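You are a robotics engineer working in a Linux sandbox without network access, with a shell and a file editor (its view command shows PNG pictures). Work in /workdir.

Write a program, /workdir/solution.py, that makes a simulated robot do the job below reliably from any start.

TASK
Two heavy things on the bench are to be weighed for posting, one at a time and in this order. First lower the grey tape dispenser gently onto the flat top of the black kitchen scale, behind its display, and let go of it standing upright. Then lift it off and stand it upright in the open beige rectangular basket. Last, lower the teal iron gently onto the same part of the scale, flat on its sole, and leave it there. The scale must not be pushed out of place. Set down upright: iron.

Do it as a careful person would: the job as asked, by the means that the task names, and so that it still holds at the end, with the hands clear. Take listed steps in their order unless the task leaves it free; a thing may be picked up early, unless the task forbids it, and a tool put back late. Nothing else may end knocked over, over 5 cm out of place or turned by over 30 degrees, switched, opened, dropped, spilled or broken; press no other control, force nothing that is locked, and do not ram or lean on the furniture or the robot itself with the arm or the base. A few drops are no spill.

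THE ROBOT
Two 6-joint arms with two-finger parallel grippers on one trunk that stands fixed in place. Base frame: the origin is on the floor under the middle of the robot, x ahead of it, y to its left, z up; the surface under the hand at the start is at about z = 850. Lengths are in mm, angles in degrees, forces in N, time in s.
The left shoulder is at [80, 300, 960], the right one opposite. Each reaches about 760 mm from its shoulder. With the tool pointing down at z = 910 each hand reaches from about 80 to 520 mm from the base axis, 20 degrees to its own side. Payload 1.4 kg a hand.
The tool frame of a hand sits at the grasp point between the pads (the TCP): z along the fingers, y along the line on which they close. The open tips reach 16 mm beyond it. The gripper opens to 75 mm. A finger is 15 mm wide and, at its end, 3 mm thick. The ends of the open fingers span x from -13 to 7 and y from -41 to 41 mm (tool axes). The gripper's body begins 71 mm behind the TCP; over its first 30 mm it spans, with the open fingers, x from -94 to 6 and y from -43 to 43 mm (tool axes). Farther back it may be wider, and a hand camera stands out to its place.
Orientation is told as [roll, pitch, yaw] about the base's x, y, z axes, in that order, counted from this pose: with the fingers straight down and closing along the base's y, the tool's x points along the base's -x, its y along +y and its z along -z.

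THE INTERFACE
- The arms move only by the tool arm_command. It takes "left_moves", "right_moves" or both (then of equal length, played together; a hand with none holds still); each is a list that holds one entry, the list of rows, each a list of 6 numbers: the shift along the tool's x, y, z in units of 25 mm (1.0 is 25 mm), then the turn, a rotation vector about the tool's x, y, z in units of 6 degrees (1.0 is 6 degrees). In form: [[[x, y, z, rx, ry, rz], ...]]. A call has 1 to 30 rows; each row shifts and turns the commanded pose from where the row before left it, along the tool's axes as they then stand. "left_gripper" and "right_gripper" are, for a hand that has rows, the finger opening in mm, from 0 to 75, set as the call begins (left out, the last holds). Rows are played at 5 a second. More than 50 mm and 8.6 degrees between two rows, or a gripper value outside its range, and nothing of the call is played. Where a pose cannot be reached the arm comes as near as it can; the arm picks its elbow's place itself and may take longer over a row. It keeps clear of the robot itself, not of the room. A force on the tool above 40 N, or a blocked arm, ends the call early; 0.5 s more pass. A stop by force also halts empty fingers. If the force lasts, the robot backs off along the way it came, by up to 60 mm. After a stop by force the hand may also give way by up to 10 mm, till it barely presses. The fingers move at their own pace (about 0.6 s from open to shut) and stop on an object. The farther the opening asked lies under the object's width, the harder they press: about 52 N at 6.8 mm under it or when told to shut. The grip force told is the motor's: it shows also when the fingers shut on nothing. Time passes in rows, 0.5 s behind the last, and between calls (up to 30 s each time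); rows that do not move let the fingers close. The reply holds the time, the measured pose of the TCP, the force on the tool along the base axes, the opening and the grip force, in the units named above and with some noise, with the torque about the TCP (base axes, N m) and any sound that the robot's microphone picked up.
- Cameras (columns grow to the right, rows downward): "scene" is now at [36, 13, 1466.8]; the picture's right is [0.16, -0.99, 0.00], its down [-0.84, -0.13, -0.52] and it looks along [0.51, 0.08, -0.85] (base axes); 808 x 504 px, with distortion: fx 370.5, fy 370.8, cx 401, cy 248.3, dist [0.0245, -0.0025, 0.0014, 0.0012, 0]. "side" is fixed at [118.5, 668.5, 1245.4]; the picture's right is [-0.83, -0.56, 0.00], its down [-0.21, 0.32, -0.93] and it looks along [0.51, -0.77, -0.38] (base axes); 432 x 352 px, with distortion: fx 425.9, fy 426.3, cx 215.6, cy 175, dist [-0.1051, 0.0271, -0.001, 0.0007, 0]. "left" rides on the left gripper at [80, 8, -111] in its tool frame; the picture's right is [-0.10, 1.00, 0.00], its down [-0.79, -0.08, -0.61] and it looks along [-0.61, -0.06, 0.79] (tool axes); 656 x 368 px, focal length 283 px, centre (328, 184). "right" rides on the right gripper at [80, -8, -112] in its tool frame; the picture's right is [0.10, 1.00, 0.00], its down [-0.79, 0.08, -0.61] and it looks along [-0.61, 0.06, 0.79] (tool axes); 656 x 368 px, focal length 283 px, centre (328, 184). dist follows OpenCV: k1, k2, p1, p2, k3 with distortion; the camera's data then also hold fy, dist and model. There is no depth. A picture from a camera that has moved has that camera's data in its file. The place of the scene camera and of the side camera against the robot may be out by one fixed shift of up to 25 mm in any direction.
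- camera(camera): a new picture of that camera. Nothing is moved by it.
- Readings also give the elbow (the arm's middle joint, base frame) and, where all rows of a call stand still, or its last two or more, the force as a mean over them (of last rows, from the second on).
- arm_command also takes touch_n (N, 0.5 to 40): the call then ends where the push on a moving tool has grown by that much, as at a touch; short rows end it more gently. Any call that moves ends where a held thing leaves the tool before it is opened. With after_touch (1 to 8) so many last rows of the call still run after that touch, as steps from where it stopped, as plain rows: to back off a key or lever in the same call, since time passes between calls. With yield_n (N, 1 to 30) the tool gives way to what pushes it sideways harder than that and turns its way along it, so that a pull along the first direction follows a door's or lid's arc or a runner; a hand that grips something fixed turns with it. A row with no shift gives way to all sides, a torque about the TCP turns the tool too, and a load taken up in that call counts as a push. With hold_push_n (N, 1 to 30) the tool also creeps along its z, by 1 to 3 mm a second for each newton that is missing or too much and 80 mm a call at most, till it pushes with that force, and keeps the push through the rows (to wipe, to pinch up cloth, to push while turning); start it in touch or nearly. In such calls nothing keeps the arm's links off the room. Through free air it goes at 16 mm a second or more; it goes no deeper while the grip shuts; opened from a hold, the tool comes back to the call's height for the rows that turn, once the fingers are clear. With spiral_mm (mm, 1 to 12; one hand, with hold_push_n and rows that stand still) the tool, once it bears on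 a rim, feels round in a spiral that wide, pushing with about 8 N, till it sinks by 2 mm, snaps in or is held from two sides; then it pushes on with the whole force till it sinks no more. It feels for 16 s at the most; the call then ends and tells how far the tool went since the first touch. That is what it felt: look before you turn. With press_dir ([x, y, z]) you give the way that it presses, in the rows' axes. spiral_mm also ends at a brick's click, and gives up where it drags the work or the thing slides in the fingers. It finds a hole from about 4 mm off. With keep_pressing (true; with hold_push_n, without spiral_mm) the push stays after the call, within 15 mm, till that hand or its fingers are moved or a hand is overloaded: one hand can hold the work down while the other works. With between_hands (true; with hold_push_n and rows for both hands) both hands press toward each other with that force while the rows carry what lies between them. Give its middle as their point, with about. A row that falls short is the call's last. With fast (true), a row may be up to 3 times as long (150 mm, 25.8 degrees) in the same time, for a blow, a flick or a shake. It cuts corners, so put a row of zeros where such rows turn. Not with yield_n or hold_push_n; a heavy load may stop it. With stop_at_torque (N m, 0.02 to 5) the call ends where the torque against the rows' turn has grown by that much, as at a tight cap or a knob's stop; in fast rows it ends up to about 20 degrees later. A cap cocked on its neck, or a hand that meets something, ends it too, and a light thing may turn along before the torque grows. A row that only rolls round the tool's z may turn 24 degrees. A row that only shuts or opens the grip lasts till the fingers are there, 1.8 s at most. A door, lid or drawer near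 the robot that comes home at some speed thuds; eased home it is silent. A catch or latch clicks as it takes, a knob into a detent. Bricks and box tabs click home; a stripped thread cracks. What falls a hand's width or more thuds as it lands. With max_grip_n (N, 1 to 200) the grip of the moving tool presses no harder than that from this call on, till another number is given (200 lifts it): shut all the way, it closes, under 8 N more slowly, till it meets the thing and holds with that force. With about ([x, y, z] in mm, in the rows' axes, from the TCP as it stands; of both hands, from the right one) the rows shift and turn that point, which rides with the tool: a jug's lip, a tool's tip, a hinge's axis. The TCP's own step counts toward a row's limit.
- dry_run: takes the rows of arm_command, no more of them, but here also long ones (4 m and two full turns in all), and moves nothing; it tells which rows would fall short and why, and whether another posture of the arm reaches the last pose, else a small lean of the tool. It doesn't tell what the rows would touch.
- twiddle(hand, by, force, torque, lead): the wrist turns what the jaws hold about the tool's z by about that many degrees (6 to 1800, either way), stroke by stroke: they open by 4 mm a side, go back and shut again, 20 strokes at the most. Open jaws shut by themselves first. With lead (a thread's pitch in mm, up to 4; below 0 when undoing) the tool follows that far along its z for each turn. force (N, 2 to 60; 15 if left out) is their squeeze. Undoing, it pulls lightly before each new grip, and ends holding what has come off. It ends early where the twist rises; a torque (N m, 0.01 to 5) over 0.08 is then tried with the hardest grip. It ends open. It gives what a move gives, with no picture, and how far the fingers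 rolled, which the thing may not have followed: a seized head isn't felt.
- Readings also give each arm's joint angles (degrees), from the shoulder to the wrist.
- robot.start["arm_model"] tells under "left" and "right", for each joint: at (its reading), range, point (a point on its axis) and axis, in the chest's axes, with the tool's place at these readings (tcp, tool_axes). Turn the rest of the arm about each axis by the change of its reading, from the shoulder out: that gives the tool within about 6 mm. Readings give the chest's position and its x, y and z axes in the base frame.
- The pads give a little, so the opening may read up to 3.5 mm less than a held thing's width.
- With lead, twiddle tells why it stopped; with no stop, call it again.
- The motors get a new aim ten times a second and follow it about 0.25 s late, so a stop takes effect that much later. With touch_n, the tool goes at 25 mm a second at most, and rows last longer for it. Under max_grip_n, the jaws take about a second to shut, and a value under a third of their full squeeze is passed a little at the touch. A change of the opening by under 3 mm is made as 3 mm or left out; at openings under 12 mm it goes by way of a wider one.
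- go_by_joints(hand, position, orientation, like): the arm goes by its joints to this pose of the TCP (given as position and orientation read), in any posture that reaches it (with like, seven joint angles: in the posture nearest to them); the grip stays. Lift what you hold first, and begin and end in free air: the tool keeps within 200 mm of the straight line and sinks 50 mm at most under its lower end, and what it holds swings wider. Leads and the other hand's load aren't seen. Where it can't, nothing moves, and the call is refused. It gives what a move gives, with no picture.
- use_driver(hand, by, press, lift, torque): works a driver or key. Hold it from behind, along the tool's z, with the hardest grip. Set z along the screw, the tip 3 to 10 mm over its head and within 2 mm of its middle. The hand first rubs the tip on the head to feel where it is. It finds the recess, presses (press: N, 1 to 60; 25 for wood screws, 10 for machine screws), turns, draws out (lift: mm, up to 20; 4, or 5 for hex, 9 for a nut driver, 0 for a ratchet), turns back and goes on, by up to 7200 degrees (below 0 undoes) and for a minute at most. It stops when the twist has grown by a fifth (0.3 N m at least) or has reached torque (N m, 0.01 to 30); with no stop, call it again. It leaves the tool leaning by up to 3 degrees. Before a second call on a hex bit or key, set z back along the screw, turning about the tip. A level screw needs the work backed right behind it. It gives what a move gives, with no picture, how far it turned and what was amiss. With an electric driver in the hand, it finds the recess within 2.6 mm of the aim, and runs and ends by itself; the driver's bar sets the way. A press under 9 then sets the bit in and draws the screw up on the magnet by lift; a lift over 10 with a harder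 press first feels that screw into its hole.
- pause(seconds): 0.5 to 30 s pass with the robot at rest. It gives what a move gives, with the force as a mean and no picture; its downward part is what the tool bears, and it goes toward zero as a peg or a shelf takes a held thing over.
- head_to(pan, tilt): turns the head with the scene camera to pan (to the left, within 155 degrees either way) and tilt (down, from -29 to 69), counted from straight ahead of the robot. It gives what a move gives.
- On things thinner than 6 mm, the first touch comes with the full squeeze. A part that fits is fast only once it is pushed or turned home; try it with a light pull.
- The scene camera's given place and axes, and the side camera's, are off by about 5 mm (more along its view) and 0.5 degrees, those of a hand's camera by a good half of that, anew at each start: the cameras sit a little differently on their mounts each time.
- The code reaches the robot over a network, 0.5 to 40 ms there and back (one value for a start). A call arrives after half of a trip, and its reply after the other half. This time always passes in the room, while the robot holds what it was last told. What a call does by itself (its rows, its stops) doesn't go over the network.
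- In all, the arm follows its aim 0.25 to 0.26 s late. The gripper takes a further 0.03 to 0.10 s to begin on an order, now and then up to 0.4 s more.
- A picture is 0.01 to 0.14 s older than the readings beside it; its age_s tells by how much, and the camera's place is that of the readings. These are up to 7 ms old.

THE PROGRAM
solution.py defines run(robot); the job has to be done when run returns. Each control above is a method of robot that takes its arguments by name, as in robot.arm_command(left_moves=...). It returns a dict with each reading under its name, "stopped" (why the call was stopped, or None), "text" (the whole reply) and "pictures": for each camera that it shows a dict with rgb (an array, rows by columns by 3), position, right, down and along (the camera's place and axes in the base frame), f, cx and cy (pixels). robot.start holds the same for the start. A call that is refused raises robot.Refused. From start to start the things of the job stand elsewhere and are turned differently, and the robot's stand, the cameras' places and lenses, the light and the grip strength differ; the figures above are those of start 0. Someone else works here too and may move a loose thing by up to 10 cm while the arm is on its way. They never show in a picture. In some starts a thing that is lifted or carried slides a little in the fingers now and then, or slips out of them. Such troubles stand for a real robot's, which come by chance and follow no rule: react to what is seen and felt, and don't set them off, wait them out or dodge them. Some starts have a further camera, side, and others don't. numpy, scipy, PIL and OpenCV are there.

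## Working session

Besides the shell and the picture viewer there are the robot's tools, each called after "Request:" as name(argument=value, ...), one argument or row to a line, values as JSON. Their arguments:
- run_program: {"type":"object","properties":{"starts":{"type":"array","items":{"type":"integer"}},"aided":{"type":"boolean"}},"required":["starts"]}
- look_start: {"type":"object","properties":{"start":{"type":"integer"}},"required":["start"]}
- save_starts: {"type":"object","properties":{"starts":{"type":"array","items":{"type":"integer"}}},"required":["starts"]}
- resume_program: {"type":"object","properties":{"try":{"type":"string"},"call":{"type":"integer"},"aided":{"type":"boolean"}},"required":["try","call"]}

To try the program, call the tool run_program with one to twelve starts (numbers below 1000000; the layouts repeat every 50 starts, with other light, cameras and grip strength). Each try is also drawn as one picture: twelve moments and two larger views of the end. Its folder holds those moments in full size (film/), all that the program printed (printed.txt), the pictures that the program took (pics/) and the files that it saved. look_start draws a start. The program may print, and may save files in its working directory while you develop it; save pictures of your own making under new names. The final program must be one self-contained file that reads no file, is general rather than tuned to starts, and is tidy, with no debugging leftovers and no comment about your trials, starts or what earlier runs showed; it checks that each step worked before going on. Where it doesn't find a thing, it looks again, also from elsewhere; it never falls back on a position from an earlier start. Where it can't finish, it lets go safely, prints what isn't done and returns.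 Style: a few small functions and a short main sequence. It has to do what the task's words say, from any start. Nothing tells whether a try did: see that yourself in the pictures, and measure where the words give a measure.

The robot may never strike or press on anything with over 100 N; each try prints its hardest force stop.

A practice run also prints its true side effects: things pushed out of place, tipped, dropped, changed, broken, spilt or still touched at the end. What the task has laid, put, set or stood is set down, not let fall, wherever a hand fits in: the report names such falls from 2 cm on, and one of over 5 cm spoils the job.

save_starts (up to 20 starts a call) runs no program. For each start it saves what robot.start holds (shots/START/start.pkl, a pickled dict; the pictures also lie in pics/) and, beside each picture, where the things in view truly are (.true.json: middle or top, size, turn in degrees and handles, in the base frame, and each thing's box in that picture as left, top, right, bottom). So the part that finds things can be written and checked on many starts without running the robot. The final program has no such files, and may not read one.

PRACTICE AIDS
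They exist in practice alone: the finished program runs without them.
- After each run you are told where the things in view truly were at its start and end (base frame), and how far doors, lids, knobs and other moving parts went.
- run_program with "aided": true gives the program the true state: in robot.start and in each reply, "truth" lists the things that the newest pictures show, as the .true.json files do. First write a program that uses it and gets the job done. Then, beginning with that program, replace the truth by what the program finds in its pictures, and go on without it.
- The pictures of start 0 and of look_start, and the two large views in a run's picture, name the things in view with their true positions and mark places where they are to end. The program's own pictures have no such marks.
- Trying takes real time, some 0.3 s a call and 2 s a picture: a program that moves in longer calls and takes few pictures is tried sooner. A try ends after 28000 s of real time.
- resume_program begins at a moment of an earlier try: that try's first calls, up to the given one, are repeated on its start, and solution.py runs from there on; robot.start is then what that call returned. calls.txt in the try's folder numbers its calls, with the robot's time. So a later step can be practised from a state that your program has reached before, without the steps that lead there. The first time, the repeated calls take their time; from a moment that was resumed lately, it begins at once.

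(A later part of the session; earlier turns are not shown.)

```bash
cd /workdir && cat src/plan.py src/room.py src/shapes.py
```

```text
from room import *
# ---------------------------------------------------------------- planning


def dispenser_grips():
    """Tool poses in the dispenser's frame, and their risks: the shallower a grip, the less it forgives a slide."""
    cutter_side = [(2, 22, tilt, .02) for tilt in range(-30, 41, 10)] + [(8, 25, 47, .03), (16, 31, 53, .07), (26, 38, 58, .16)]
    roll_side = ([(10, 23, tilt, .02) for tilt in range(-30, 41, 10)]
                 + [(16, 27, 47, .03), (22, 32, 53, .07), (30, 38, 57, .14), (34, 43, 60, .26), (34, 67, 66, .5)])
    x, z, tilt, risk, flip = np.array([(*g, 0) for g in cutter_side] + [(*g, 180) for g in roll_side]).T
    return shift(x, 0, z) @ turn('z', flip) @ turn('y', -tilt) @ DOWN, risk


def iron_grips():
    """Tool poses round the handle, right over the iron's weight and a little past the handle's axis."""
    roll, pitch, flip = grid(np.arange(-49, 50, 7), np.arange(-48, 49, 8), [0, 180])
    G = shift(14, 0, 129) @ turn('x', roll) @ turn('y', pitch) @ turn('z', flip) @ DOWN @ shift(x=6, z=6)
    own = clearance(apply(G, HAND_POINTS), {'iron': np.eye(4)})
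    return G, peril(own, 4) + .1 * (roll / 45) ** 2 + .05 * (pitch / 45) ** 2


def width_at(name, grip):
    """How wide the thing is between the pads: the iron's handle, the roll of tape or the dispenser's body."""
    return 30 if name == 'iron' else 19 if grip[2, 3] > 55 else 57


LOW_CARRY, HIGH_CARRY, MISS_RISK = 44, RIM + 16, .3
GRIPS = {'dispenser': dispenser_grips(), 'iron': iron_grips()}


def scale_spots(name, places):
    """Poses on the middle of the pan, clear of the display and of the other things."""
    spots = places['scale'] @ standing(PAN_MIDDLE, 0, PAN, np.arange(0, 360, 5))
    others = dict(without(places, name, 'scale'), display=places['scale'])
    lengthwise = (inv(places['scale']) @ spots)[:, 0, 0] ** 2
    return spots, peril(clearance(apply(spots @ shift(z=12), FOOTPRINTS[name]), others), 4) + .3 * lengthwise * (name == 'iron')


def basket_spots(name, places):
    """Poses on the basket's floor, clear of its walls; a thing that has fallen in is set down again where it stands."""
    if stands_on('basket', name, places):
        return places[name][None], np.zeros(1)
    x, y, yaw = grid(np.arange(-16, 17, 4), np.arange(-42, 43, 6), np.arange(0, 360, 6))
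    spots = standing(x, y, FLOOR, yaw)
    spare = (BASKET_INSIDE - np.abs(apply(spots, FOOTPRINTS[name])[..., :2])).min((1, 2))
    return places['basket'] @ spots[spare > 2], peril(spare[spare > 2] + 1, 4)


def bench_spots(name, places):
    """Poses near the present one, turned any way, no nearer to the bench's edge than it or the scale."""
    T = places[name]
    x, y, yaw = grid([0, 35, 70], [-30, 0, 30], np.arange(0, 360, 10))
    spots = standing(T[0, 3] + x, T[1, 3] + y, BENCH, yaw)
    feet = apply(spots @ shift(z=9), FOOTPRINTS[name])
    edge = min(apply(T, FOOTPRINTS[name])[:, 0].min(), places['scale'][0, 3] - 150)
    risk = peril(clearance(feet, without(places, name)), 8) + peril(feet[..., 0].min(1) - edge + 12, 4)
    return spots, risk + np.hypot(x, y) / 5000


SPOTS = {'scale': scale_spots, 'basket': basket_spots, None: bench_spots}


def lifted(side, T, height, leans=(0,)):
    """The tool poses T raised by `height`, with the fingers lifted by the least of `leans` that brings them well into reach."""
    options = np.array([shift(z=height + .7 * lean) @ T @ turn('y', -lean) for lean in leans])
    best = np.minimum(ease(side, options), 5).argmax(0)
    return np.take_along_axis(options, best[None, ..., None, None], 0)[0]


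def spot_risks(side, name, grips, spots, places, support):
    """Risk of each grip (rows) at each spot (columns), also just above it."""
    T = spots @ grips[:, None]
    above = lifted(side, T, BENCH + LOW_CARRY - spots[:, 2, 3])
    if support == 'basket':
        above = lifted(side, T, BENCH + HIGH_CARRY - spots[:, 2, 3], (0, 4, 8))
    return hand_risk(side, T, without(places, name), support == 'scale') + peril(ease(side, above) + 2, 3)


def between(A, B, share):
    """Upright poses on the way from A to B."""
    place = A[:3, 3] + np.array(share)[..., None] * (B[..., :3, 3] - A[:3, 3])
    return standing(*place.T, yaw_of(A) + share * wrap(yaw_of(B) - yaw_of(A)))


def best_route(side, name, places, stops, misses):
    """Total risk, and the grip and the spot for the first leg, of the safest way through `stops` with a new grip at each.

    A first grip is the riskier the more it is like the `misses`: the tool poses of approaches that came to nothing."""
    grips, grip_risk = GRIPS[name]
    arrive = None
    for support, spots, spot_risk in reversed(stops):
        risks = spot_risks(side, name, grips, spots, places, support)
        onward = 0 if arrive is None else (risks + arrive.min(1, keepdims=True)).min(0)
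        arrive = risks + spot_risk + onward + grip_risk[:, None]
    total = arrive + spot_risks(side, name, grips, places[name][None], places, support_at(places[name], places))
    total += np.abs(wrap(yaw_of(spots) - yaw_of(places[name]))) / 3000
    total += sum(MISS_RISK * likeness(places[name] @ grips[:, None], T) for T in misses)
    for share in (.25, .5, .75):
        total += peril(ease(side, shift(z=30) @ between(places[name], spots, share) @ grips[:, None]) + 6, 3)
    g, s = np.unravel_index(total.argmin(), total.shape)
    return total[g, s], grips[g], spots[s]


def standoff(side, T, back, places):
    """A pose about `back` mm behind T, looking at it, that the arm reaches with room to spare."""
    lean, swing, nearer = grid(np.arange(-32, 41, 8), [0, -15, 15, -30, 30] if back > 100 else [0], [0, .15, .3])
    poses = shift(*T[:3, 3]) @ turn('z', swing) @ shift(*-T[:3, 3]) @ T @ turn('y', -lean) @ shift(z=back * (nearer - 1))
    points = apply(poses, HAND_POINTS)
    room = np.minimum(clearance(points, places), points[..., 2].min(-1) - BENCH)
    return poses[np.argmin(peril(ease(side, poses), 3) + peril(room, 9) + (abs(lean) + 2 * abs(swing)) / 250 + nearer / 2)]


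def carry_way(side, name, grip, begin, end, places):
    """Tool poses that take a thing from over `begin` to over `end`: upright, and no higher than what it has to pass."""
    level = between(begin, end, np.linspace(0, 1, 13))
    level[:, 2, 3] = BENCH
    heights = np.arange(LOW_CARRY, 240, 4)
    room = clearance(apply(shift(z=heights)[:, None] @ level, np.vstack([FOOTPRINTS[name], apply(grip, HAND_POINTS)])), places)
    ends = [LOW_CARRY if np.isin(ground(name, T, places), (0, PAN)).all() else HIGH_CARRY for T in (begin, end)]
    margin = min(12, *(room[np.searchsorted(heights, z), i] - 3 for z, i in zip(ends, (0, -1))))
    z = heights[(room > margin).argmax(0)] + 4
    z[[0, -1]] = ends
    return lifted(side, shift(z=ndimage.maximum_filter1d(z, 3)) @ level @ grip, 0, range(0, 15, 2))


def drawn_in(side, T):
    """The tool pose T, moved toward the shoulder as far as the arm needs to reach it."""
    x, y, _ = T[:3, 3] - BASES[side]
    return shift(*np.array([x, y]) / np.hypot(x, y) * np.clip(joints_for(side, T)[1] - 4, -30, 0)) @ T


def basket_entry(side, grip, spot, margin=0):
    """Tool poses that dip the near end of the dispenser into the basket first, and then the far end.

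    The farther the basket, the steeper the dip; one that is just out of reach is drawn along a little by the near end.
    Each end keeps `margin` mm more from its wall while it passes the rim."""
    far = np.sign(grip[0, 2])

    def dipped(height, ahead, pitch):
        return spot @ shift(far * (ahead - 75), 0, RIM - FLOOR + height) @ turn('y', -far * pitch) @ shift(far * 75) @ grip
    steep = next((pitch for pitch in range(10, 26, 2) if ease(side, dipped(12, 10, pitch)) > 4), 26)
    pull = drawn_in(side, spot @ grip) @ inv(spot @ grip)
    return [dipped(12 + margin / 2, 10 + margin, steep), dipped(-10, 10 + margin, steep),
            pull @ dipped(-13, -margin, .9 * steep), pull @ dipped(-30, -1 - margin, steep / 2 - 2)]
from shapes import *
# ---------------------------------------------------------------- clearances

BENCH, PAN, PAN_MIDDLE, FLOOR, RIM = 850.0, 18.0, 18.0, 6.0, 70.0
BASKET_INSIDE = np.array([94.0, 79.0])
WEIGHTS = {'dispenser': (6.1, (0, 0, 22)), 'iron': (12.6, (15, 0, 50))}  # newtons, and where they act


def along_lines(lines, spacing):
    """Points along polylines and along their mirror images in y."""
    points = np.concatenate([np.linspace(a, b, int(np.linalg.norm(np.subtract(a, b)) / spacing) + 2)
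                             for line in lines for a, b in zip(line, line[1:])])
    return np.vstack([points, points * [1, -1, 1]])


OPEN_FINGERS = along_lines([[(7, 37, -71), (7, 37, 16), (7, 41, 16), (7, 60, -60)], [(-11, 39, 12), (-50, 60, -71)]], 7)
GRIPPER_BODY = along_lines([[(7, 0, -71), (7, 45, -71), (-94, 45, -71), (-94, 0, -71)],
                            [(-94, 45, -71), (-80, 45, -170), (7, 45, -140)],
                            [(7, 25, -100), (97, 29, -98), (111, 29, -116), (78, 29, -142)],
                            [(97, 0, -98), (111, 0, -116)]], 22)
HAND_POINTS = np.vstack([OPEN_FINGERS, GRIPPER_BODY])
FOOTPRINTS = {'dispenser': along_lines([[(-75, 0, 0), (-75, 29, 0), (75, 29, 0), (75, 0, 0)]], 7),
              'iron': along_lines([[(-143, 0, 0), (-70, 30, 0), (40, 52, 0), (142, 58, 0), (142, 0, 0)]], 7)}
SOLIDS = {'dispenser': [Part('', box((-75, 75), (-29, 29), (0, 72)))],
          'scale': [Part('', box((-110, 110), (-85, 85), (-20, PAN)))],
          'display': [Part('', box((-110, -73), (-66, 33), (0, 40)))],
          'basket': [Part('', box((s * 94, s * 100), (-85, 85), (-20, RIM))) for s in (1, -1)]
          + [Part('', box((-100, 100), (s * 79, s * 85), (-20, RIM))) for s in (1, -1)],
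          'iron': [SHAPES['iron'][0], Part('', box((-5, 35), (-20, 20), (74, 82))),
                   Part('', box((-46, -33), (-14, 14), (138, 149))), Part('', box((-55, 103), (-16, 16), (113, 145))),
                   Part('', slab([(-96, 50), (-64, 50), (-40, 113), (-40, 145), (-72, 126)], (-16, 16))),
                   Part('', slab([(111, 50), (143, 50), (136, 116), (95, 145), (87, 113)], (-16, 16)))]}


def clearance(points, places):
    """The least distance (mm) of each set of points from the things at `places`."""
    least = np.full(points.shape[:-2], 100.0)
    for name, T in places.items():
        local = apply(inv(T), points)
        for part in SOLIDS[name]:
            near = ((local > part.points.min(0) - 50) & (local < part.points.max(0) + 50)).all(-1)
            distance = np.full(near.shape, 100.0)
            distance[near] = (local[near] @ part.planes[:, :3].T + part.planes[:, 3]).max(1)
            least = np.minimum(least, distance.min(-1))
    return least


def support_at(T, places):
    """'scale' or 'basket' if the place of T is over one of them, else None."""
    over = [name for name in ('scale', 'basket') if name in places and (np.abs((inv(places[name]) @ T)[:2, 3]) < (100, 85)).all()]
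    return over[0] if over else None


def stands_on(support, name, places):
    return support_at(places[name], places) == support and lean_of(places[name]) < 7


def place_of(support, places):
    return places[support] if support else np.eye(4)


def ground(name, T, places):
    """The height over the bench of what lies under each point of a thing's footprint."""
    heights = np.zeros(len(FOOTPRINTS[name]))
    for support, half, height in (('scale', (110, 85), PAN), ('basket', (101, 86), RIM), ('basket', BASKET_INSIDE - 1, FLOOR)):
        if support in places:
            heights[(np.abs(apply(inv(places[support]) @ T, FOOTPRINTS[name])[:, :2]) < half).all(1)] = height
    return heights


def in_basket(T, places):
    return support_at(T, places) == 'basket' and T[2, 3] < BENCH + FLOOR + 20


def resting(name, T, places):
    """The pose that a thing sinks to from T: level, or leaning if it is partly on the scale or on the basket's rim."""
    inside = in_basket(T, places)
    T = standing(T[0, 3], T[1, 3], BENCH, yaw_of(T))
    if name not in FOOTPRINTS:
        return T
    heights = np.array([FLOOR]) if inside else ground(name, T, places)
    if np.ptp(heights) == 0:
        return T @ shift(z=heights[0])
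    points = np.c_[np.ones(len(heights)), FOOTPRINTS[name][:, :2]]
    z, pitch, roll = linprog((1, WEIGHTS[name][1][0], 0), -points, -heights, bounds=(None, None)).x
    return T @ shift(z=z) @ turn('y', -np.degrees(np.arctan(pitch))) @ turn('x', np.degrees(np.arctan(roll)))


def without(places, *names):
    return {name: T for name, T in places.items() if name not in names}


def peril(spare, scale):
    """About 1 at a limit, falling toward 0 with room to spare."""
    return np.exp(np.minimum(-spare / scale, 3)) * np.maximum(1, -spare / scale - 2)


def hand_risk(side, T, places, on_scale=False):
    """Risk of an open hand at each of the poses T, from the end of the arm's reach and from things near it."""
    risk = np.array(peril(ease(side, T) + 2, 3))
    near = risk < 3
    body, fingers = apply(T[near], GRIPPER_BODY), apply(T[near], OPEN_FINGERS)
    risk[near] += (peril(np.minimum(clearance(body, places), body[..., 2].min(-1) - BENCH), 4)
                   + peril(clearance(fingers, without(places, 'scale') if on_scale else places) + 2, 4))
    return risk
from geo import *
# ---------------------------------------------------------------- shapes of the things


class Part:
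    """A convex piece of one colour."""

    def __init__(self, colour, points):
        points = np.array(points, float)
        hull = ConvexHull(points)
        self.colour = colour
        self.points = points[hull.vertices]
        self.planes = np.unique(hull.equations.round(5), axis=0)


def box(xs, ys, zs):
    return [(x, y, z) for x in xs for y in ys for z in zs]


def slab(profile, ys):
    return [(x, y, z) for x, z in profile for y in ys]


def disc(x, z, radius, corners):
    a = np.arange(corners) * 2 * np.pi / corners
    return list(zip(x + radius * np.cos(a), z + radius * np.sin(a)))


def rounded(half_x, half_y, radius, zs):
    return [(sx * (half_x - radius + radius * np.cos(a)), sy * (half_y - radius + radius * np.sin(a)), z)
            for sx in (1, -1) for sy in (1, -1) for a in np.linspace(0, np.pi / 2, 5) for z in zs]


def ball(centre, radius):
    k = np.arange(60) + 0.5
    z = 1 - k / 30
    ring = np.sqrt(1 - z * z)
    return list(np.array(centre) + radius * np.c_[ring * np.cos(k * 2.4), ring * np.sin(k * 2.4), z])


def dispenser_parts():
    """Origin under its middle, x toward the end with the roll."""
    cheek = ([(-74, 1), (-74, 52), (-63, 52), (-49, 33), (-49, 1)], [(-74, 1), (-74, 31), (28, 31), (28, 1)],
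             [(-14, 1), (-14, 31), (28, 47), (44, 47), (74, 25), (74, 1)])
    grey = [slab(piece, ys) for piece in cheek for ys in ((20, 28.4), (-28.4, -20))]
    grey += [box((-74, 74), (-28, 28), (1, 14)), box((-74, -58), (-20, 20), (1, 55)), box((66, 74), (-28, 28), (1, 20))]
    tape = [slab(disc(28, 38, 34, 20), (-9.8, 9.8)), slab([(-68, 56), (-68, 55.5), (23, 71.5), (23, 71)], (-9.8, 9.8))]
    return ([Part('grey', p) for p in grey] + [Part('tape', p) for p in tape]
            + [Part('black', slab(disc(28, 38, 16.3, 12), (-23.3, 23.3)))])


def iron_parts():
    """Origin under its middle, x toward the heel."""
    skirt = [(-143, 1, 11), (-110, 16, 11), (-70, 30, 11), (-20, 42, 11), (40, 52, 11), (90, 57, 11), (139, 58, 11)]
    back = [(-125, 2, 46), (-105, 5, 60), (-67, 9, 74), (-20, 17, 76), (40, 33, 70), (90, 36, 69), (139, 45, 62)]
    handle = [(-80, 0, 50), (-59, 0, 116), (-40, 0, 129), (87, 0, 129), (120, 0, 108), (127, 0, 50)]
    knobs = [(15, 0, 20, (74, 82)), (-39, 8, 5.5, (138, 148.5)), (-39, -8, 5.5, (138, 148.5))]
    return ([Part('teal', [(x, s * y, z) for x, y, z in skirt + back for s in (1, -1)])]
            + [Part('handle', ball(a, 16) + ball(b, 16)) for a, b in zip(handle, handle[1:])]
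            + [Part('deep', [(*p, z) for p in disc(x, y, r, 14) for z in zs]) for x, y, r, zs in knobs])


def finger_parts(opening):
    """Both fingers and the rail that they run on, in tool axes."""
    h = opening / 2
    finger = [(7, h, 16), (-11, h, 12), (7, h + 3, 16), (-11, h + 3, 12), (7, h, -71), (-50, h, -71), (-50, h + 23, -71),
              (7, h + 23, -71), (7, h + 23, -60)]
    rail = Part('finger', box((-94, 8), (-45, 45), (-101, -69)))
    return [Part('finger', np.array(finger) * [1, s, 1]) for s in (1, -1)] + [rail]


def fingertip_parts(opening):
    h = opening / 2
    tip = [(4.9, h, 16), (4.9, h + 2.7, 16), (-6.6, h, 15), (7, h + 6.6, -14), (-30.8, h, -14), (7, h, -14),
           (-42.8, h, -44), (7, h, -44)]
    return [Part('finger', np.array(tip) * [1, s, 1]) for s in (1, -1)]


SHAPES = {'scale': [Part('plate', rounded(110, 85, 18.8, (15.5, 18))),
                    Part('display', box((-98.4, -73.6), (-31.4, 31.4), (17, 18.8)))],
          'basket': [Part('beige', rounded(100, 85, 10, (10, 70))), Part('hollow', rounded(94, 79, 4, (69.9, 70.1)))],
          'iron': iron_parts(), 'dispenser': dispenser_parts()}
```

```bash
cd /workdir && cat src/arm.py src/geo.py
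```

```text
from track import *
# ---------------------------------------------------------------- moving an arm

STIFFNESS = np.array([80, 80, 80, 10, 10, 10]) * 1000.0  # N mm per radian
FRICTION, FRICTION_PER_MM = np.array([.2, .1, .27, .42, .35, .3]), np.array([0, .0015, .0004, 0, 0, 0])  # degrees of lag
AIM_LOW = np.maximum(JOINT_LOW, [-999, -999, ELBOW_BEND + 6, -999, -999, -999])
NO_LOAD, MOST_LAG, WIDTH_SLACK, NEARLY_OPEN = np.zeros(4), 58, 7, 70


class Trouble(Exception):
    """A step did not work; the message says how."""


def tool_reading(reply, side):
    angles = Rotation.from_euler('xyz', reply[side + '_orientation'], degrees=True)
    return frame(reply[side + '_position'], angles.as_rotvec()) @ DOWN


def paced(poses, step):
    """The poses for each row of each call that goes through `poses`, starting and ending softly, by about `step` mm a row."""
    gaps = np.array([gap(A, B) for A, B in zip(poses, poses[1:])])
    marks = np.r_[0, np.cumsum((gaps / (step, 1 + step / 7)).max(1) + 1e-6)]
    calls = int(marks[-1] / 17) + 1
    time = np.linspace(0, 1, int(1.4 * marks[-1] / calls) + 6)[1:]
    shares = np.r_[time - np.sin(2 * np.pi * time) / (2 * np.pi), 1]
    indices = np.interp((np.arange(calls)[:, None] + shares) * marks[-1] / calls, marks, np.arange(len(poses))) - 1e-9
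    return [[blend(poses[int(i)], poses[int(i) + 1], i % 1) for i in call] for call in indices]


class Arm:
    """An arm with soft joints. Its rows lead the wanted pose by what load and friction will take away."""

    def __init__(self, robot, side, tracker):
        self.robot, self.side, self.tracker = robot, side, tracker
        self.read(robot.start)
        self.aim = tool_at(side, self.joints)
        self.mount = inv(self.aim) @ View(robot.start['pictures'][side]).told
        self.load, self.grip, self.width, self.hold = NO_LOAD, None, None, None
        self.woods, self.misses = [], []

    def read(self, reply):
        """Take in the readings of a reply; returns why its call was stopped, or None."""
        self.joints = joints_for(self.side, tool_reading(reply, self.side))[0]
        self.opening, self.posture = reply[self.side + '_width'], list(reply[self.side + '_joint angles'])
        return reply['stopped']

    @property
    def holding(self):
        """Whether the fingers are shut on the part that they were meant to grip."""
        return self.grip is not None and abs(self.opening - self.width) < WIDTH_SLACK

    @property
    def pose(self):
        """Where the tool is believed to be."""
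        return self.tracker.true_tool(self.side, self.joints)

    def sag(self, q, load):
        """Degrees that each joint gives under a load: a weight (N) and its moment arm times that weight (tool axes)."""
        moment = np.cross(tool_at(self.side, q)[:3, :3] @ load[1:], (0, 0, 1))
        return np.degrees(jacobian(self.side, q).T @ np.r_[0, 0, load[0], moment] / STIFFNESS)

    def check(self, reply):
        """Take in the reply to a move. After a stop, hold the arm where it is."""
        stopped = self.read(reply)
        if self.load.any() and not self.holding:
            stopped = 'the held thing left the tool'
        if stopped:
            self.aim, self.load = tool_at(self.side, self.joints), self.load * ('left the tool' not in stopped)
            self.read(self.aim_at(tool_at(self.side, self.joints + self.sag(self.joints, self.load))))
            raise Trouble(stopped)

    def aim_at(self, T):
        """Command the pose T outright; rows only change the commanded pose."""
        angles = Rotation.from_matrix((T @ DOWN)[:3, :3]).as_euler('xyz', degrees=True)
        try:
            reply = self.robot.go_by_joints(hand=self.side, position=T[:3, 3].tolist(), orientation=angles.tolist(),
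                                            like=self.posture)
        except self.robot.Refused:
            reply = self.send(self.rows_through([T])[:30])
        self.aim = T
        return reply

    def rows_through(self, aims):
        """Rows of arm_command that lead from the present aim through these."""
        way = [self.aim]
        for A, B in zip([self.aim, *aims], aims):
            pieces = int(max(np.array(gap(A, B)) / (49, 8.4))) + 1
            way += [blend(A, B, (piece + 1) / pieces) for piece in range(pieces)]
        return [np.r_[step[:3, 3] / 25, np.degrees(rotvec(step)) / 6].tolist() for step in inv(way[:-1]) @ way[1:]]

    def send(self, rows, **options):
        try:
            return self.robot.arm_command(**{self.side + '_moves': [rows]}, **options)
        except self.robot.Refused as refusal:
            raise Trouble(f'a move was refused ({refusal})')

    def play(self, aims, **options):
        """Go through the aims by rows."""
        rows, self.aim = self.rows_through(aims), aims[-1]
        for first in range(0, len(rows), 30):
            self.check(self.send(rows[first:first + 30], **options))

    def stride(self, aims, step):
        """Go through the aims by the joints, about `step` mm at a time."""
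        for aim in aims:
            if aim is aims[-1] or max(np.array(gap(self.aim, aim)) / (step, 1 + step / 7)) > .7:
                self.check(self.aim_at(aim))

    def follow(self, poses, load, step):
        """Go through the wanted poses, while the load changes over to `load`.

        Rows that end with the arm far behind its aim count as blocked, so a load that sags that much goes in short strides."""
        last = self.joints
        lead = joints_for(self.side, self.aim)[0] - last - self.sag(last, self.load)
        aims = []
        for share, T in zip(np.arange(1, len(poses) + 1) / len(poses), poses):
            q = joints_for(self.side, reachable(self.side, T))[0] - np.degrees(self.tracker.errors[self.side])
            friction = FRICTION + FRICTION_PER_MM * np.hypot(*(T[:2, 3] - BASES[self.side][:2]))
            lead = np.clip(lead + 3 * (q - last), np.minimum(lead, -friction), np.maximum(lead, friction))
            sag = self.sag(q, self.load + share * (load - self.load))
            aims.append(tool_at(self.side, np.clip(q + lead + sag, AIM_LOW, JOINT_HIGH)))
            last = q
        self.load = load
        if load.any() and gap(aims[-1], tool_at(self.side, last))[0] > MOST_LAG:
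            self.stride(aims, step)
        else:
            self.play(aims)

    def move(self, *poses, step):
        for call in paced([self.pose, *poses], step):
            self.follow(call, self.load, step)

    def reach(self, *poses, step):
        """Move, and make up for what the arm falls behind."""
        self.move(*poses, step=step)
        for _ in range(2):
            if max(np.array(gap(self.pose, poses[-1])) / (1.5, 1)) > 1:
                self.move(poses[-1], step=step)

    def bear(self, load, rows):
        """Take up a load, or hand it over to a support, without moving."""
        self.follow([self.pose] * rows, load, 20)

    def fingers(self, opening):
        self.play([self.aim] * 3, **{self.side + '_gripper': opening})

    def release(self):
        """Stop pushing and open the fingers; if something holds them up, take them off it, or they would carry it along."""
        self.load = NO_LOAD
        for _ in range(3):
            with suppress(Trouble):
                self.play([blend(self.aim, tool_at(self.side, self.joints), share) for share in (.3, .7, 1)])
                self.fingers(75)
                break
        if self.opening < NEARLY_OPEN:
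            self.fingers((self.opening + self.width) / 2)

    def travel(self, T):
        """Take the empty hand to T by its joints, in an arc over the things on the bench."""
        begin, end = joints_for(self.side, self.pose)[0], joints_for(self.side, T)[0]
        shares = np.linspace(0, 1, 13)[1:, None]
        straight, arc = begin + shares * (end - begin), np.sin(np.pi * shares).clip(0) ** .7 * [0, -1, 0, 0, 0, 0]
        ways = [np.array([tool_at(self.side, q) for q in straight + height * arc]) for height in (0, 8, 16, 24, 32)]
        room = [min(45, clearance(apply(way[:-1], HAND_POINTS), self.tracker.places).min()) for way in ways]
        self.move(*ways[int(np.argmax(room))], step=40)

    def look(self):
        """A picture from the hand's camera, with the fingers masked."""
        view = View(self.robot.camera(camera=self.side)['pictures'][self.side], self.woods)
        self.joints = view.joints = joints_for(self.side, view.told @ inv(self.mount))[0]
        view.camera = self.side
        view.hide(finger_parts(self.opening), view.told @ inv(self.mount), 8)
        view.robot_mask = view.hidden.copy()
        self.tracker.loosen(self.side, JOINT_PLAY)
        return view

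    def parts(self):
        """The arm's shape in the base frame."""
        frames = link_frames(self.side, self.joints)
        links = [ball(A[:3, 3], 55) + ball(B[:3, 3], 48) for A, B in zip(frames[1:4], frames[2:5])]
        hand = np.vstack([apply(self.pose, GRIPPER_BODY), ball(frames[4][:3, 3], 45)])
        fingers = [apply(self.pose, part.points) for part in finger_parts(self.opening)]
        return [Part('', points) for points in links + [hand] + fingers]
"""Weigh the tape dispenser and then the iron on the kitchen scale.

The things are found by fitting models of their shapes to the pictures. A Kalman filter keeps their poses, and the errors of the
cameras and the joints. Each move is planned from these poses, and is checked by a new look before the next one begins.
Poses are 4x4 matrices; lengths are in mm and angles in degrees unless noted.
"""
from contextlib import suppress

import cv2
import numpy as np
from scipy import ndimage
from scipy.linalg import block_diag
from scipy.optimize import linprog
from scipy.spatial import ConvexHull
from scipy.spatial.transform import Rotation
from scipy.special import expit

# ---------------------------------------------------------------- poses

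inv = np.linalg.inv
DOWN = np.diag([-1.0, 1.0, -1.0, 1.0])


def shift(x=0.0, y=0.0, z=0.0):
    """Translation as a 4x4 pose; arrays give a stack of poses."""
    xyz = np.stack(np.broadcast_arrays(x, y, z), -1)
    T = np.tile(np.eye(4), xyz.shape[:-1] + (1, 1))
    T[..., :3, 3] = xyz
    return T


def turn(axis, degrees):
    """Rotation about 'x', 'y' or 'z' as a 4x4 pose; an array gives a stack of poses."""
    a = np.radians(degrees)
    i, j = {'x': (1, 2), 'y': (2, 0), 'z': (0, 1)}[axis]
    T = np.tile(np.eye(4), np.shape(a) + (1, 1))
    T[..., i, i] = T[..., j, j] = np.cos(a)
    T[..., j, i], T[..., i, j] = np.sin(a), -np.sin(a)
    return T


def frame(position, rotvec):
    T = shift(*position)
    T[:3, :3] = Rotation.from_rotvec(rotvec).as_matrix()
    return T


def rotvec(T):
    return Rotation.from_matrix(T[:3, :3]).as_rotvec()


def standing(x, y, z, yaw):
    """An upright pose."""
    return shift(x, y, z) @ turn('z', yaw)


def yaw_of(T):
    return np.degrees(np.arctan2(T[..., 1, 0], T[..., 0, 0]))


def lean_of(T):
    return np.degrees(np.arccos(np.clip(T[..., 2, 2], -1, 1)))


def wrap(degrees, period=360):
    return (degrees + period / 2) % period - period / 2


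def apply(T, points):
    return np.asarray(points, float) @ np.swapaxes(T[..., :3, :3], -1, -2) + T[..., None, :3, 3]


def gap(A, B):
    """Distance (mm) and angle (degrees) between two poses."""
    return np.linalg.norm(A[:3, 3] - B[:3, 3]), np.degrees(np.linalg.norm(rotvec(inv(A) @ B)))


def likeness(A, B):
    """1 for equal poses, about a third for poses that differ by 40 mm or by 20 degrees."""
    return np.exp(-(((A - B) / (.5, .5, .5, 40)) ** 2).sum((-1, -2)))


def blend(A, B, share):
    """The pose that share of the way from A to B."""
    T = A @ frame((0, 0, 0), share * rotvec(inv(A) @ B))
    T[:3, 3] = A[:3, 3] + share * (B[:3, 3] - A[:3, 3])
    return T


def offset(A, B):
    """The shift (mm) and the turn (rad) about its own place that take the pose B to A."""
    return np.r_[A[:3, 3] - B[:3, 3], rotvec(A @ inv(B))]


def displaced(T, change):
    """The pose T after a shift (mm) and a turn (rad) about its own place."""
    return frame(T[:3, 3] + change[:3], change[3:]) @ shift(*-T[:3, 3]) @ T


def lever(A, B):
    """Turns a small shift and turn at the pose A into those at the pose B that rides with it."""
    matrix = np.eye(6)
    matrix[:3, 3:] = np.cross(np.eye(3), B[:3, 3] - A[:3, 3]).T
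    return matrix


def spread(mm, degrees):
    """Covariance of a pose."""
    return np.diag(np.r_[np.broadcast_to(mm, 3), np.radians(np.broadcast_to(degrees, 3))] ** 2)


def grid(*axes):
    """All combinations of the values, as one flat array for each axis."""
    return [a.ravel() for a in np.meshgrid(*axes, indexing='ij')]


# ---------------------------------------------------------------- arm geometry

BASES = {'left': np.array([60.0, 300.0, 960.0]), 'right': np.array([60.0, -300.0, 960.0])}
SHOULDER, UPPER_ARM, FOREARM, WRIST, HAND, HAND_OFFSET, ELBOW_BEND = 20.0, 264.0, 252.2, 74.0, 166.3, 44.0, 13.76
JOINT_LOW = np.array([-120, -88, 0, -88, -88, -118])
JOINT_HIGH = np.array([120, 118, 175, 88, 88, 118])


def link_frames(side, q):
    """Frames at the six joints and at the TCP."""
    steps = [shift(*BASES[side]) @ turn('z', q[0]), shift(SHOULDER) @ turn('y', q[1]),
             shift(z=UPPER_ARM) @ turn('y', q[2] - ELBOW_BEND), shift(z=FOREARM) @ turn('y', q[3] + ELBOW_BEND),
             shift(z=WRIST) @ turn('x', -q[4]), turn('z', q[5]), shift(HAND_OFFSET, 0, HAND)]
    frames = [steps[0]]
    for step in steps[1:]:
        frames.append(frames[-1] @ step)
    return frames


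def jacobian(side, q):
    """TCP motion (mm, rad) per radian of each joint."""
    frames = link_frames(side, q)
    axes = np.array([F[:3, i] for F, i in zip(frames, (2, 1, 1, 1, 0, 2))]) * [[1], [1], [1], [1], [-1], [1]]
    levers = frames[-1][:3, 3] - np.array([F[:3, 3] for F in frames[:6]])
    return np.hstack([np.cross(axes, levers), axes]).T


def tool_at(side, q):
    return link_frames(side, q)[-1]


def joints_for(side, T):
    """Joint angles for a TCP pose (or a stack of them), and the mm of stretch that the arm has left."""
    x, y, z = (T[..., :3, i] for i in range(3))
    w = T[..., :3, 3] - HAND * z - HAND_OFFSET * x - BASES[side]
    azimuth = np.arctan2(w[..., 1], w[..., 0])
    c, s = np.cos(azimuth), np.sin(azimuth)
    pitch = np.arctan2(z[..., 0] * c + z[..., 1] * s, z[..., 2]) % (2 * np.pi)
    out = np.hypot(w[..., 0], w[..., 1]) - SHOULDER - WRIST * np.sin(pitch)
    up = w[..., 2] - WRIST * np.cos(pitch)
    span = np.hypot(out, up)
    elbow = np.arccos(np.clip((span ** 2 - UPPER_ARM ** 2 - FOREARM ** 2) / (2 * UPPER_ARM * FOREARM), -1, 1))
    shoulder = np.arctan2(out, up) - np.arctan2(FOREARM * np.sin(elbow), UPPER_ARM + FOREARM * np.cos(elbow))
    elbow = elbow + np.radians(ELBOW_BEND)
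    swing = np.arcsin(np.clip(z[..., 1] * c - z[..., 0] * s, -1, 1))
    across = np.stack([-np.cos(pitch) * c, -np.cos(pitch) * s, np.sin(pitch)], -1)
    roll = np.arctan2((y * across).sum(-1), -(x * across).sum(-1))
    q = np.stack([azimuth, shoulder, elbow, pitch - shoulder - elbow, swing, roll], -1)
    return np.degrees(q), UPPER_ARM + FOREARM - span


def ease(side, T):
    """How far a TCP pose is inside the arm's reach: the least of spare stretch (mm) and spare joint travel (degrees)."""
    q, stretch = joints_for(side, T)
    return np.minimum(stretch, np.minimum(q - JOINT_LOW, JOINT_HIGH - q).min(-1))


def reachable(side, T):
    """T, or else the pose at its place that leans outward just enough for the arm to reach it."""
    if ease(side, T) >= 0:
        return T
    x, y, _ = T[:3, 3] - BASES[side]
    axis = np.array([0, 0, 0, y, -x, 0]) / np.hypot(x, y)
    options = np.array([displaced(T, lean * axis) for lean in np.radians(np.arange(0, 35, .5))])
    return options[np.minimum(ease(side, options), 0).argmax()]
```

View /workdir/tmp/m1.png

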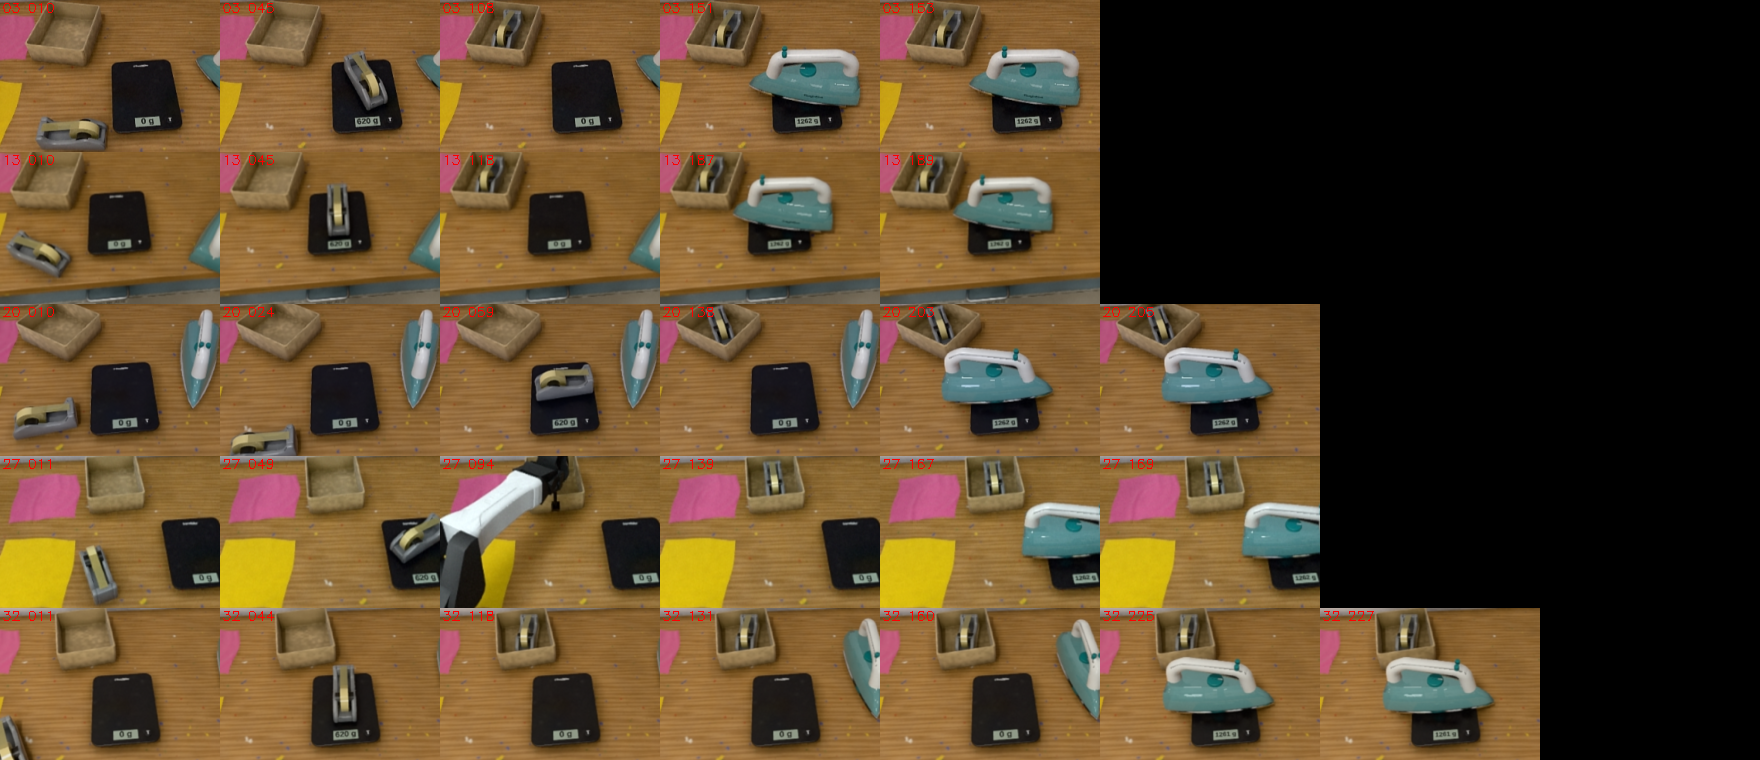

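View /workdir/tmp/m2.png

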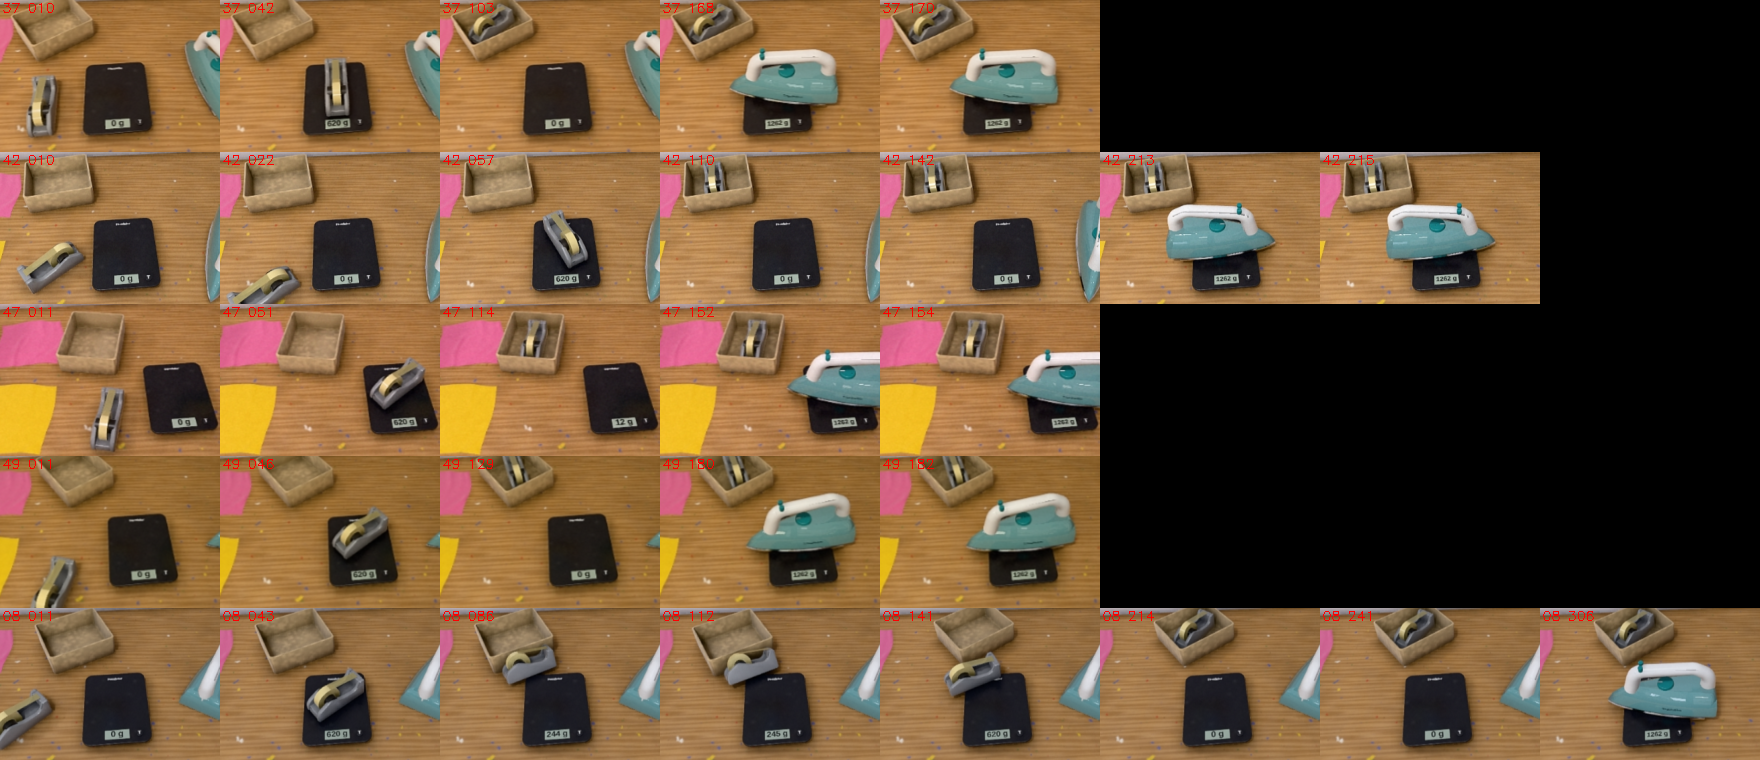

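```bash
cd /workdir && ls runs/065_start980547 runs/065_start980547/pics | head -80; cat runs/065_start980547/printed.txt; python - <<'E'
import cv2
im=cv2.imread('runs/065_start980547/pics/114_scene.png'); print(im.shape)
cv2.imwrite('tmp/a.png',cv2.resize(im,None,fx=2,fy=2,interpolation=cv2.INTER_CUBIC))
E
```

```text
runs/065_start980547:
calls.txt
film
film.png
pics
printed.txt
solution.py

runs/065_start980547/pics:
000_left.json
000_left.png
000_right.json
000_right.png
000_scene.json
000_scene.png
000_side.json
000_side.png
011_scene.json
011_scene.png
014_left.json
014_left.png
016_left.json
016_left.png
022_left.json
022_left.png
026_left.json
026_left.png
029_left.json
029_left.png
051_scene.json
051_scene.png
054_left.json
054_left.png
056_left.json
056_left.png
059_left.json
059_left.png
061_left.json
061_left.png
066_left.json
066_left.png
076_left.json
076_left.png
093_left.json
093_left.png
114_scene.json
114_scene.png
116_right.json
116_right.png
119_right.json
119_right.png
125_right.json
125_right.png
129_right.json
129_right.png
132_right.json
132_right.png
152_scene.json
152_scene.png
154_scene.json
154_scene.png
(504, 808, 3)
```

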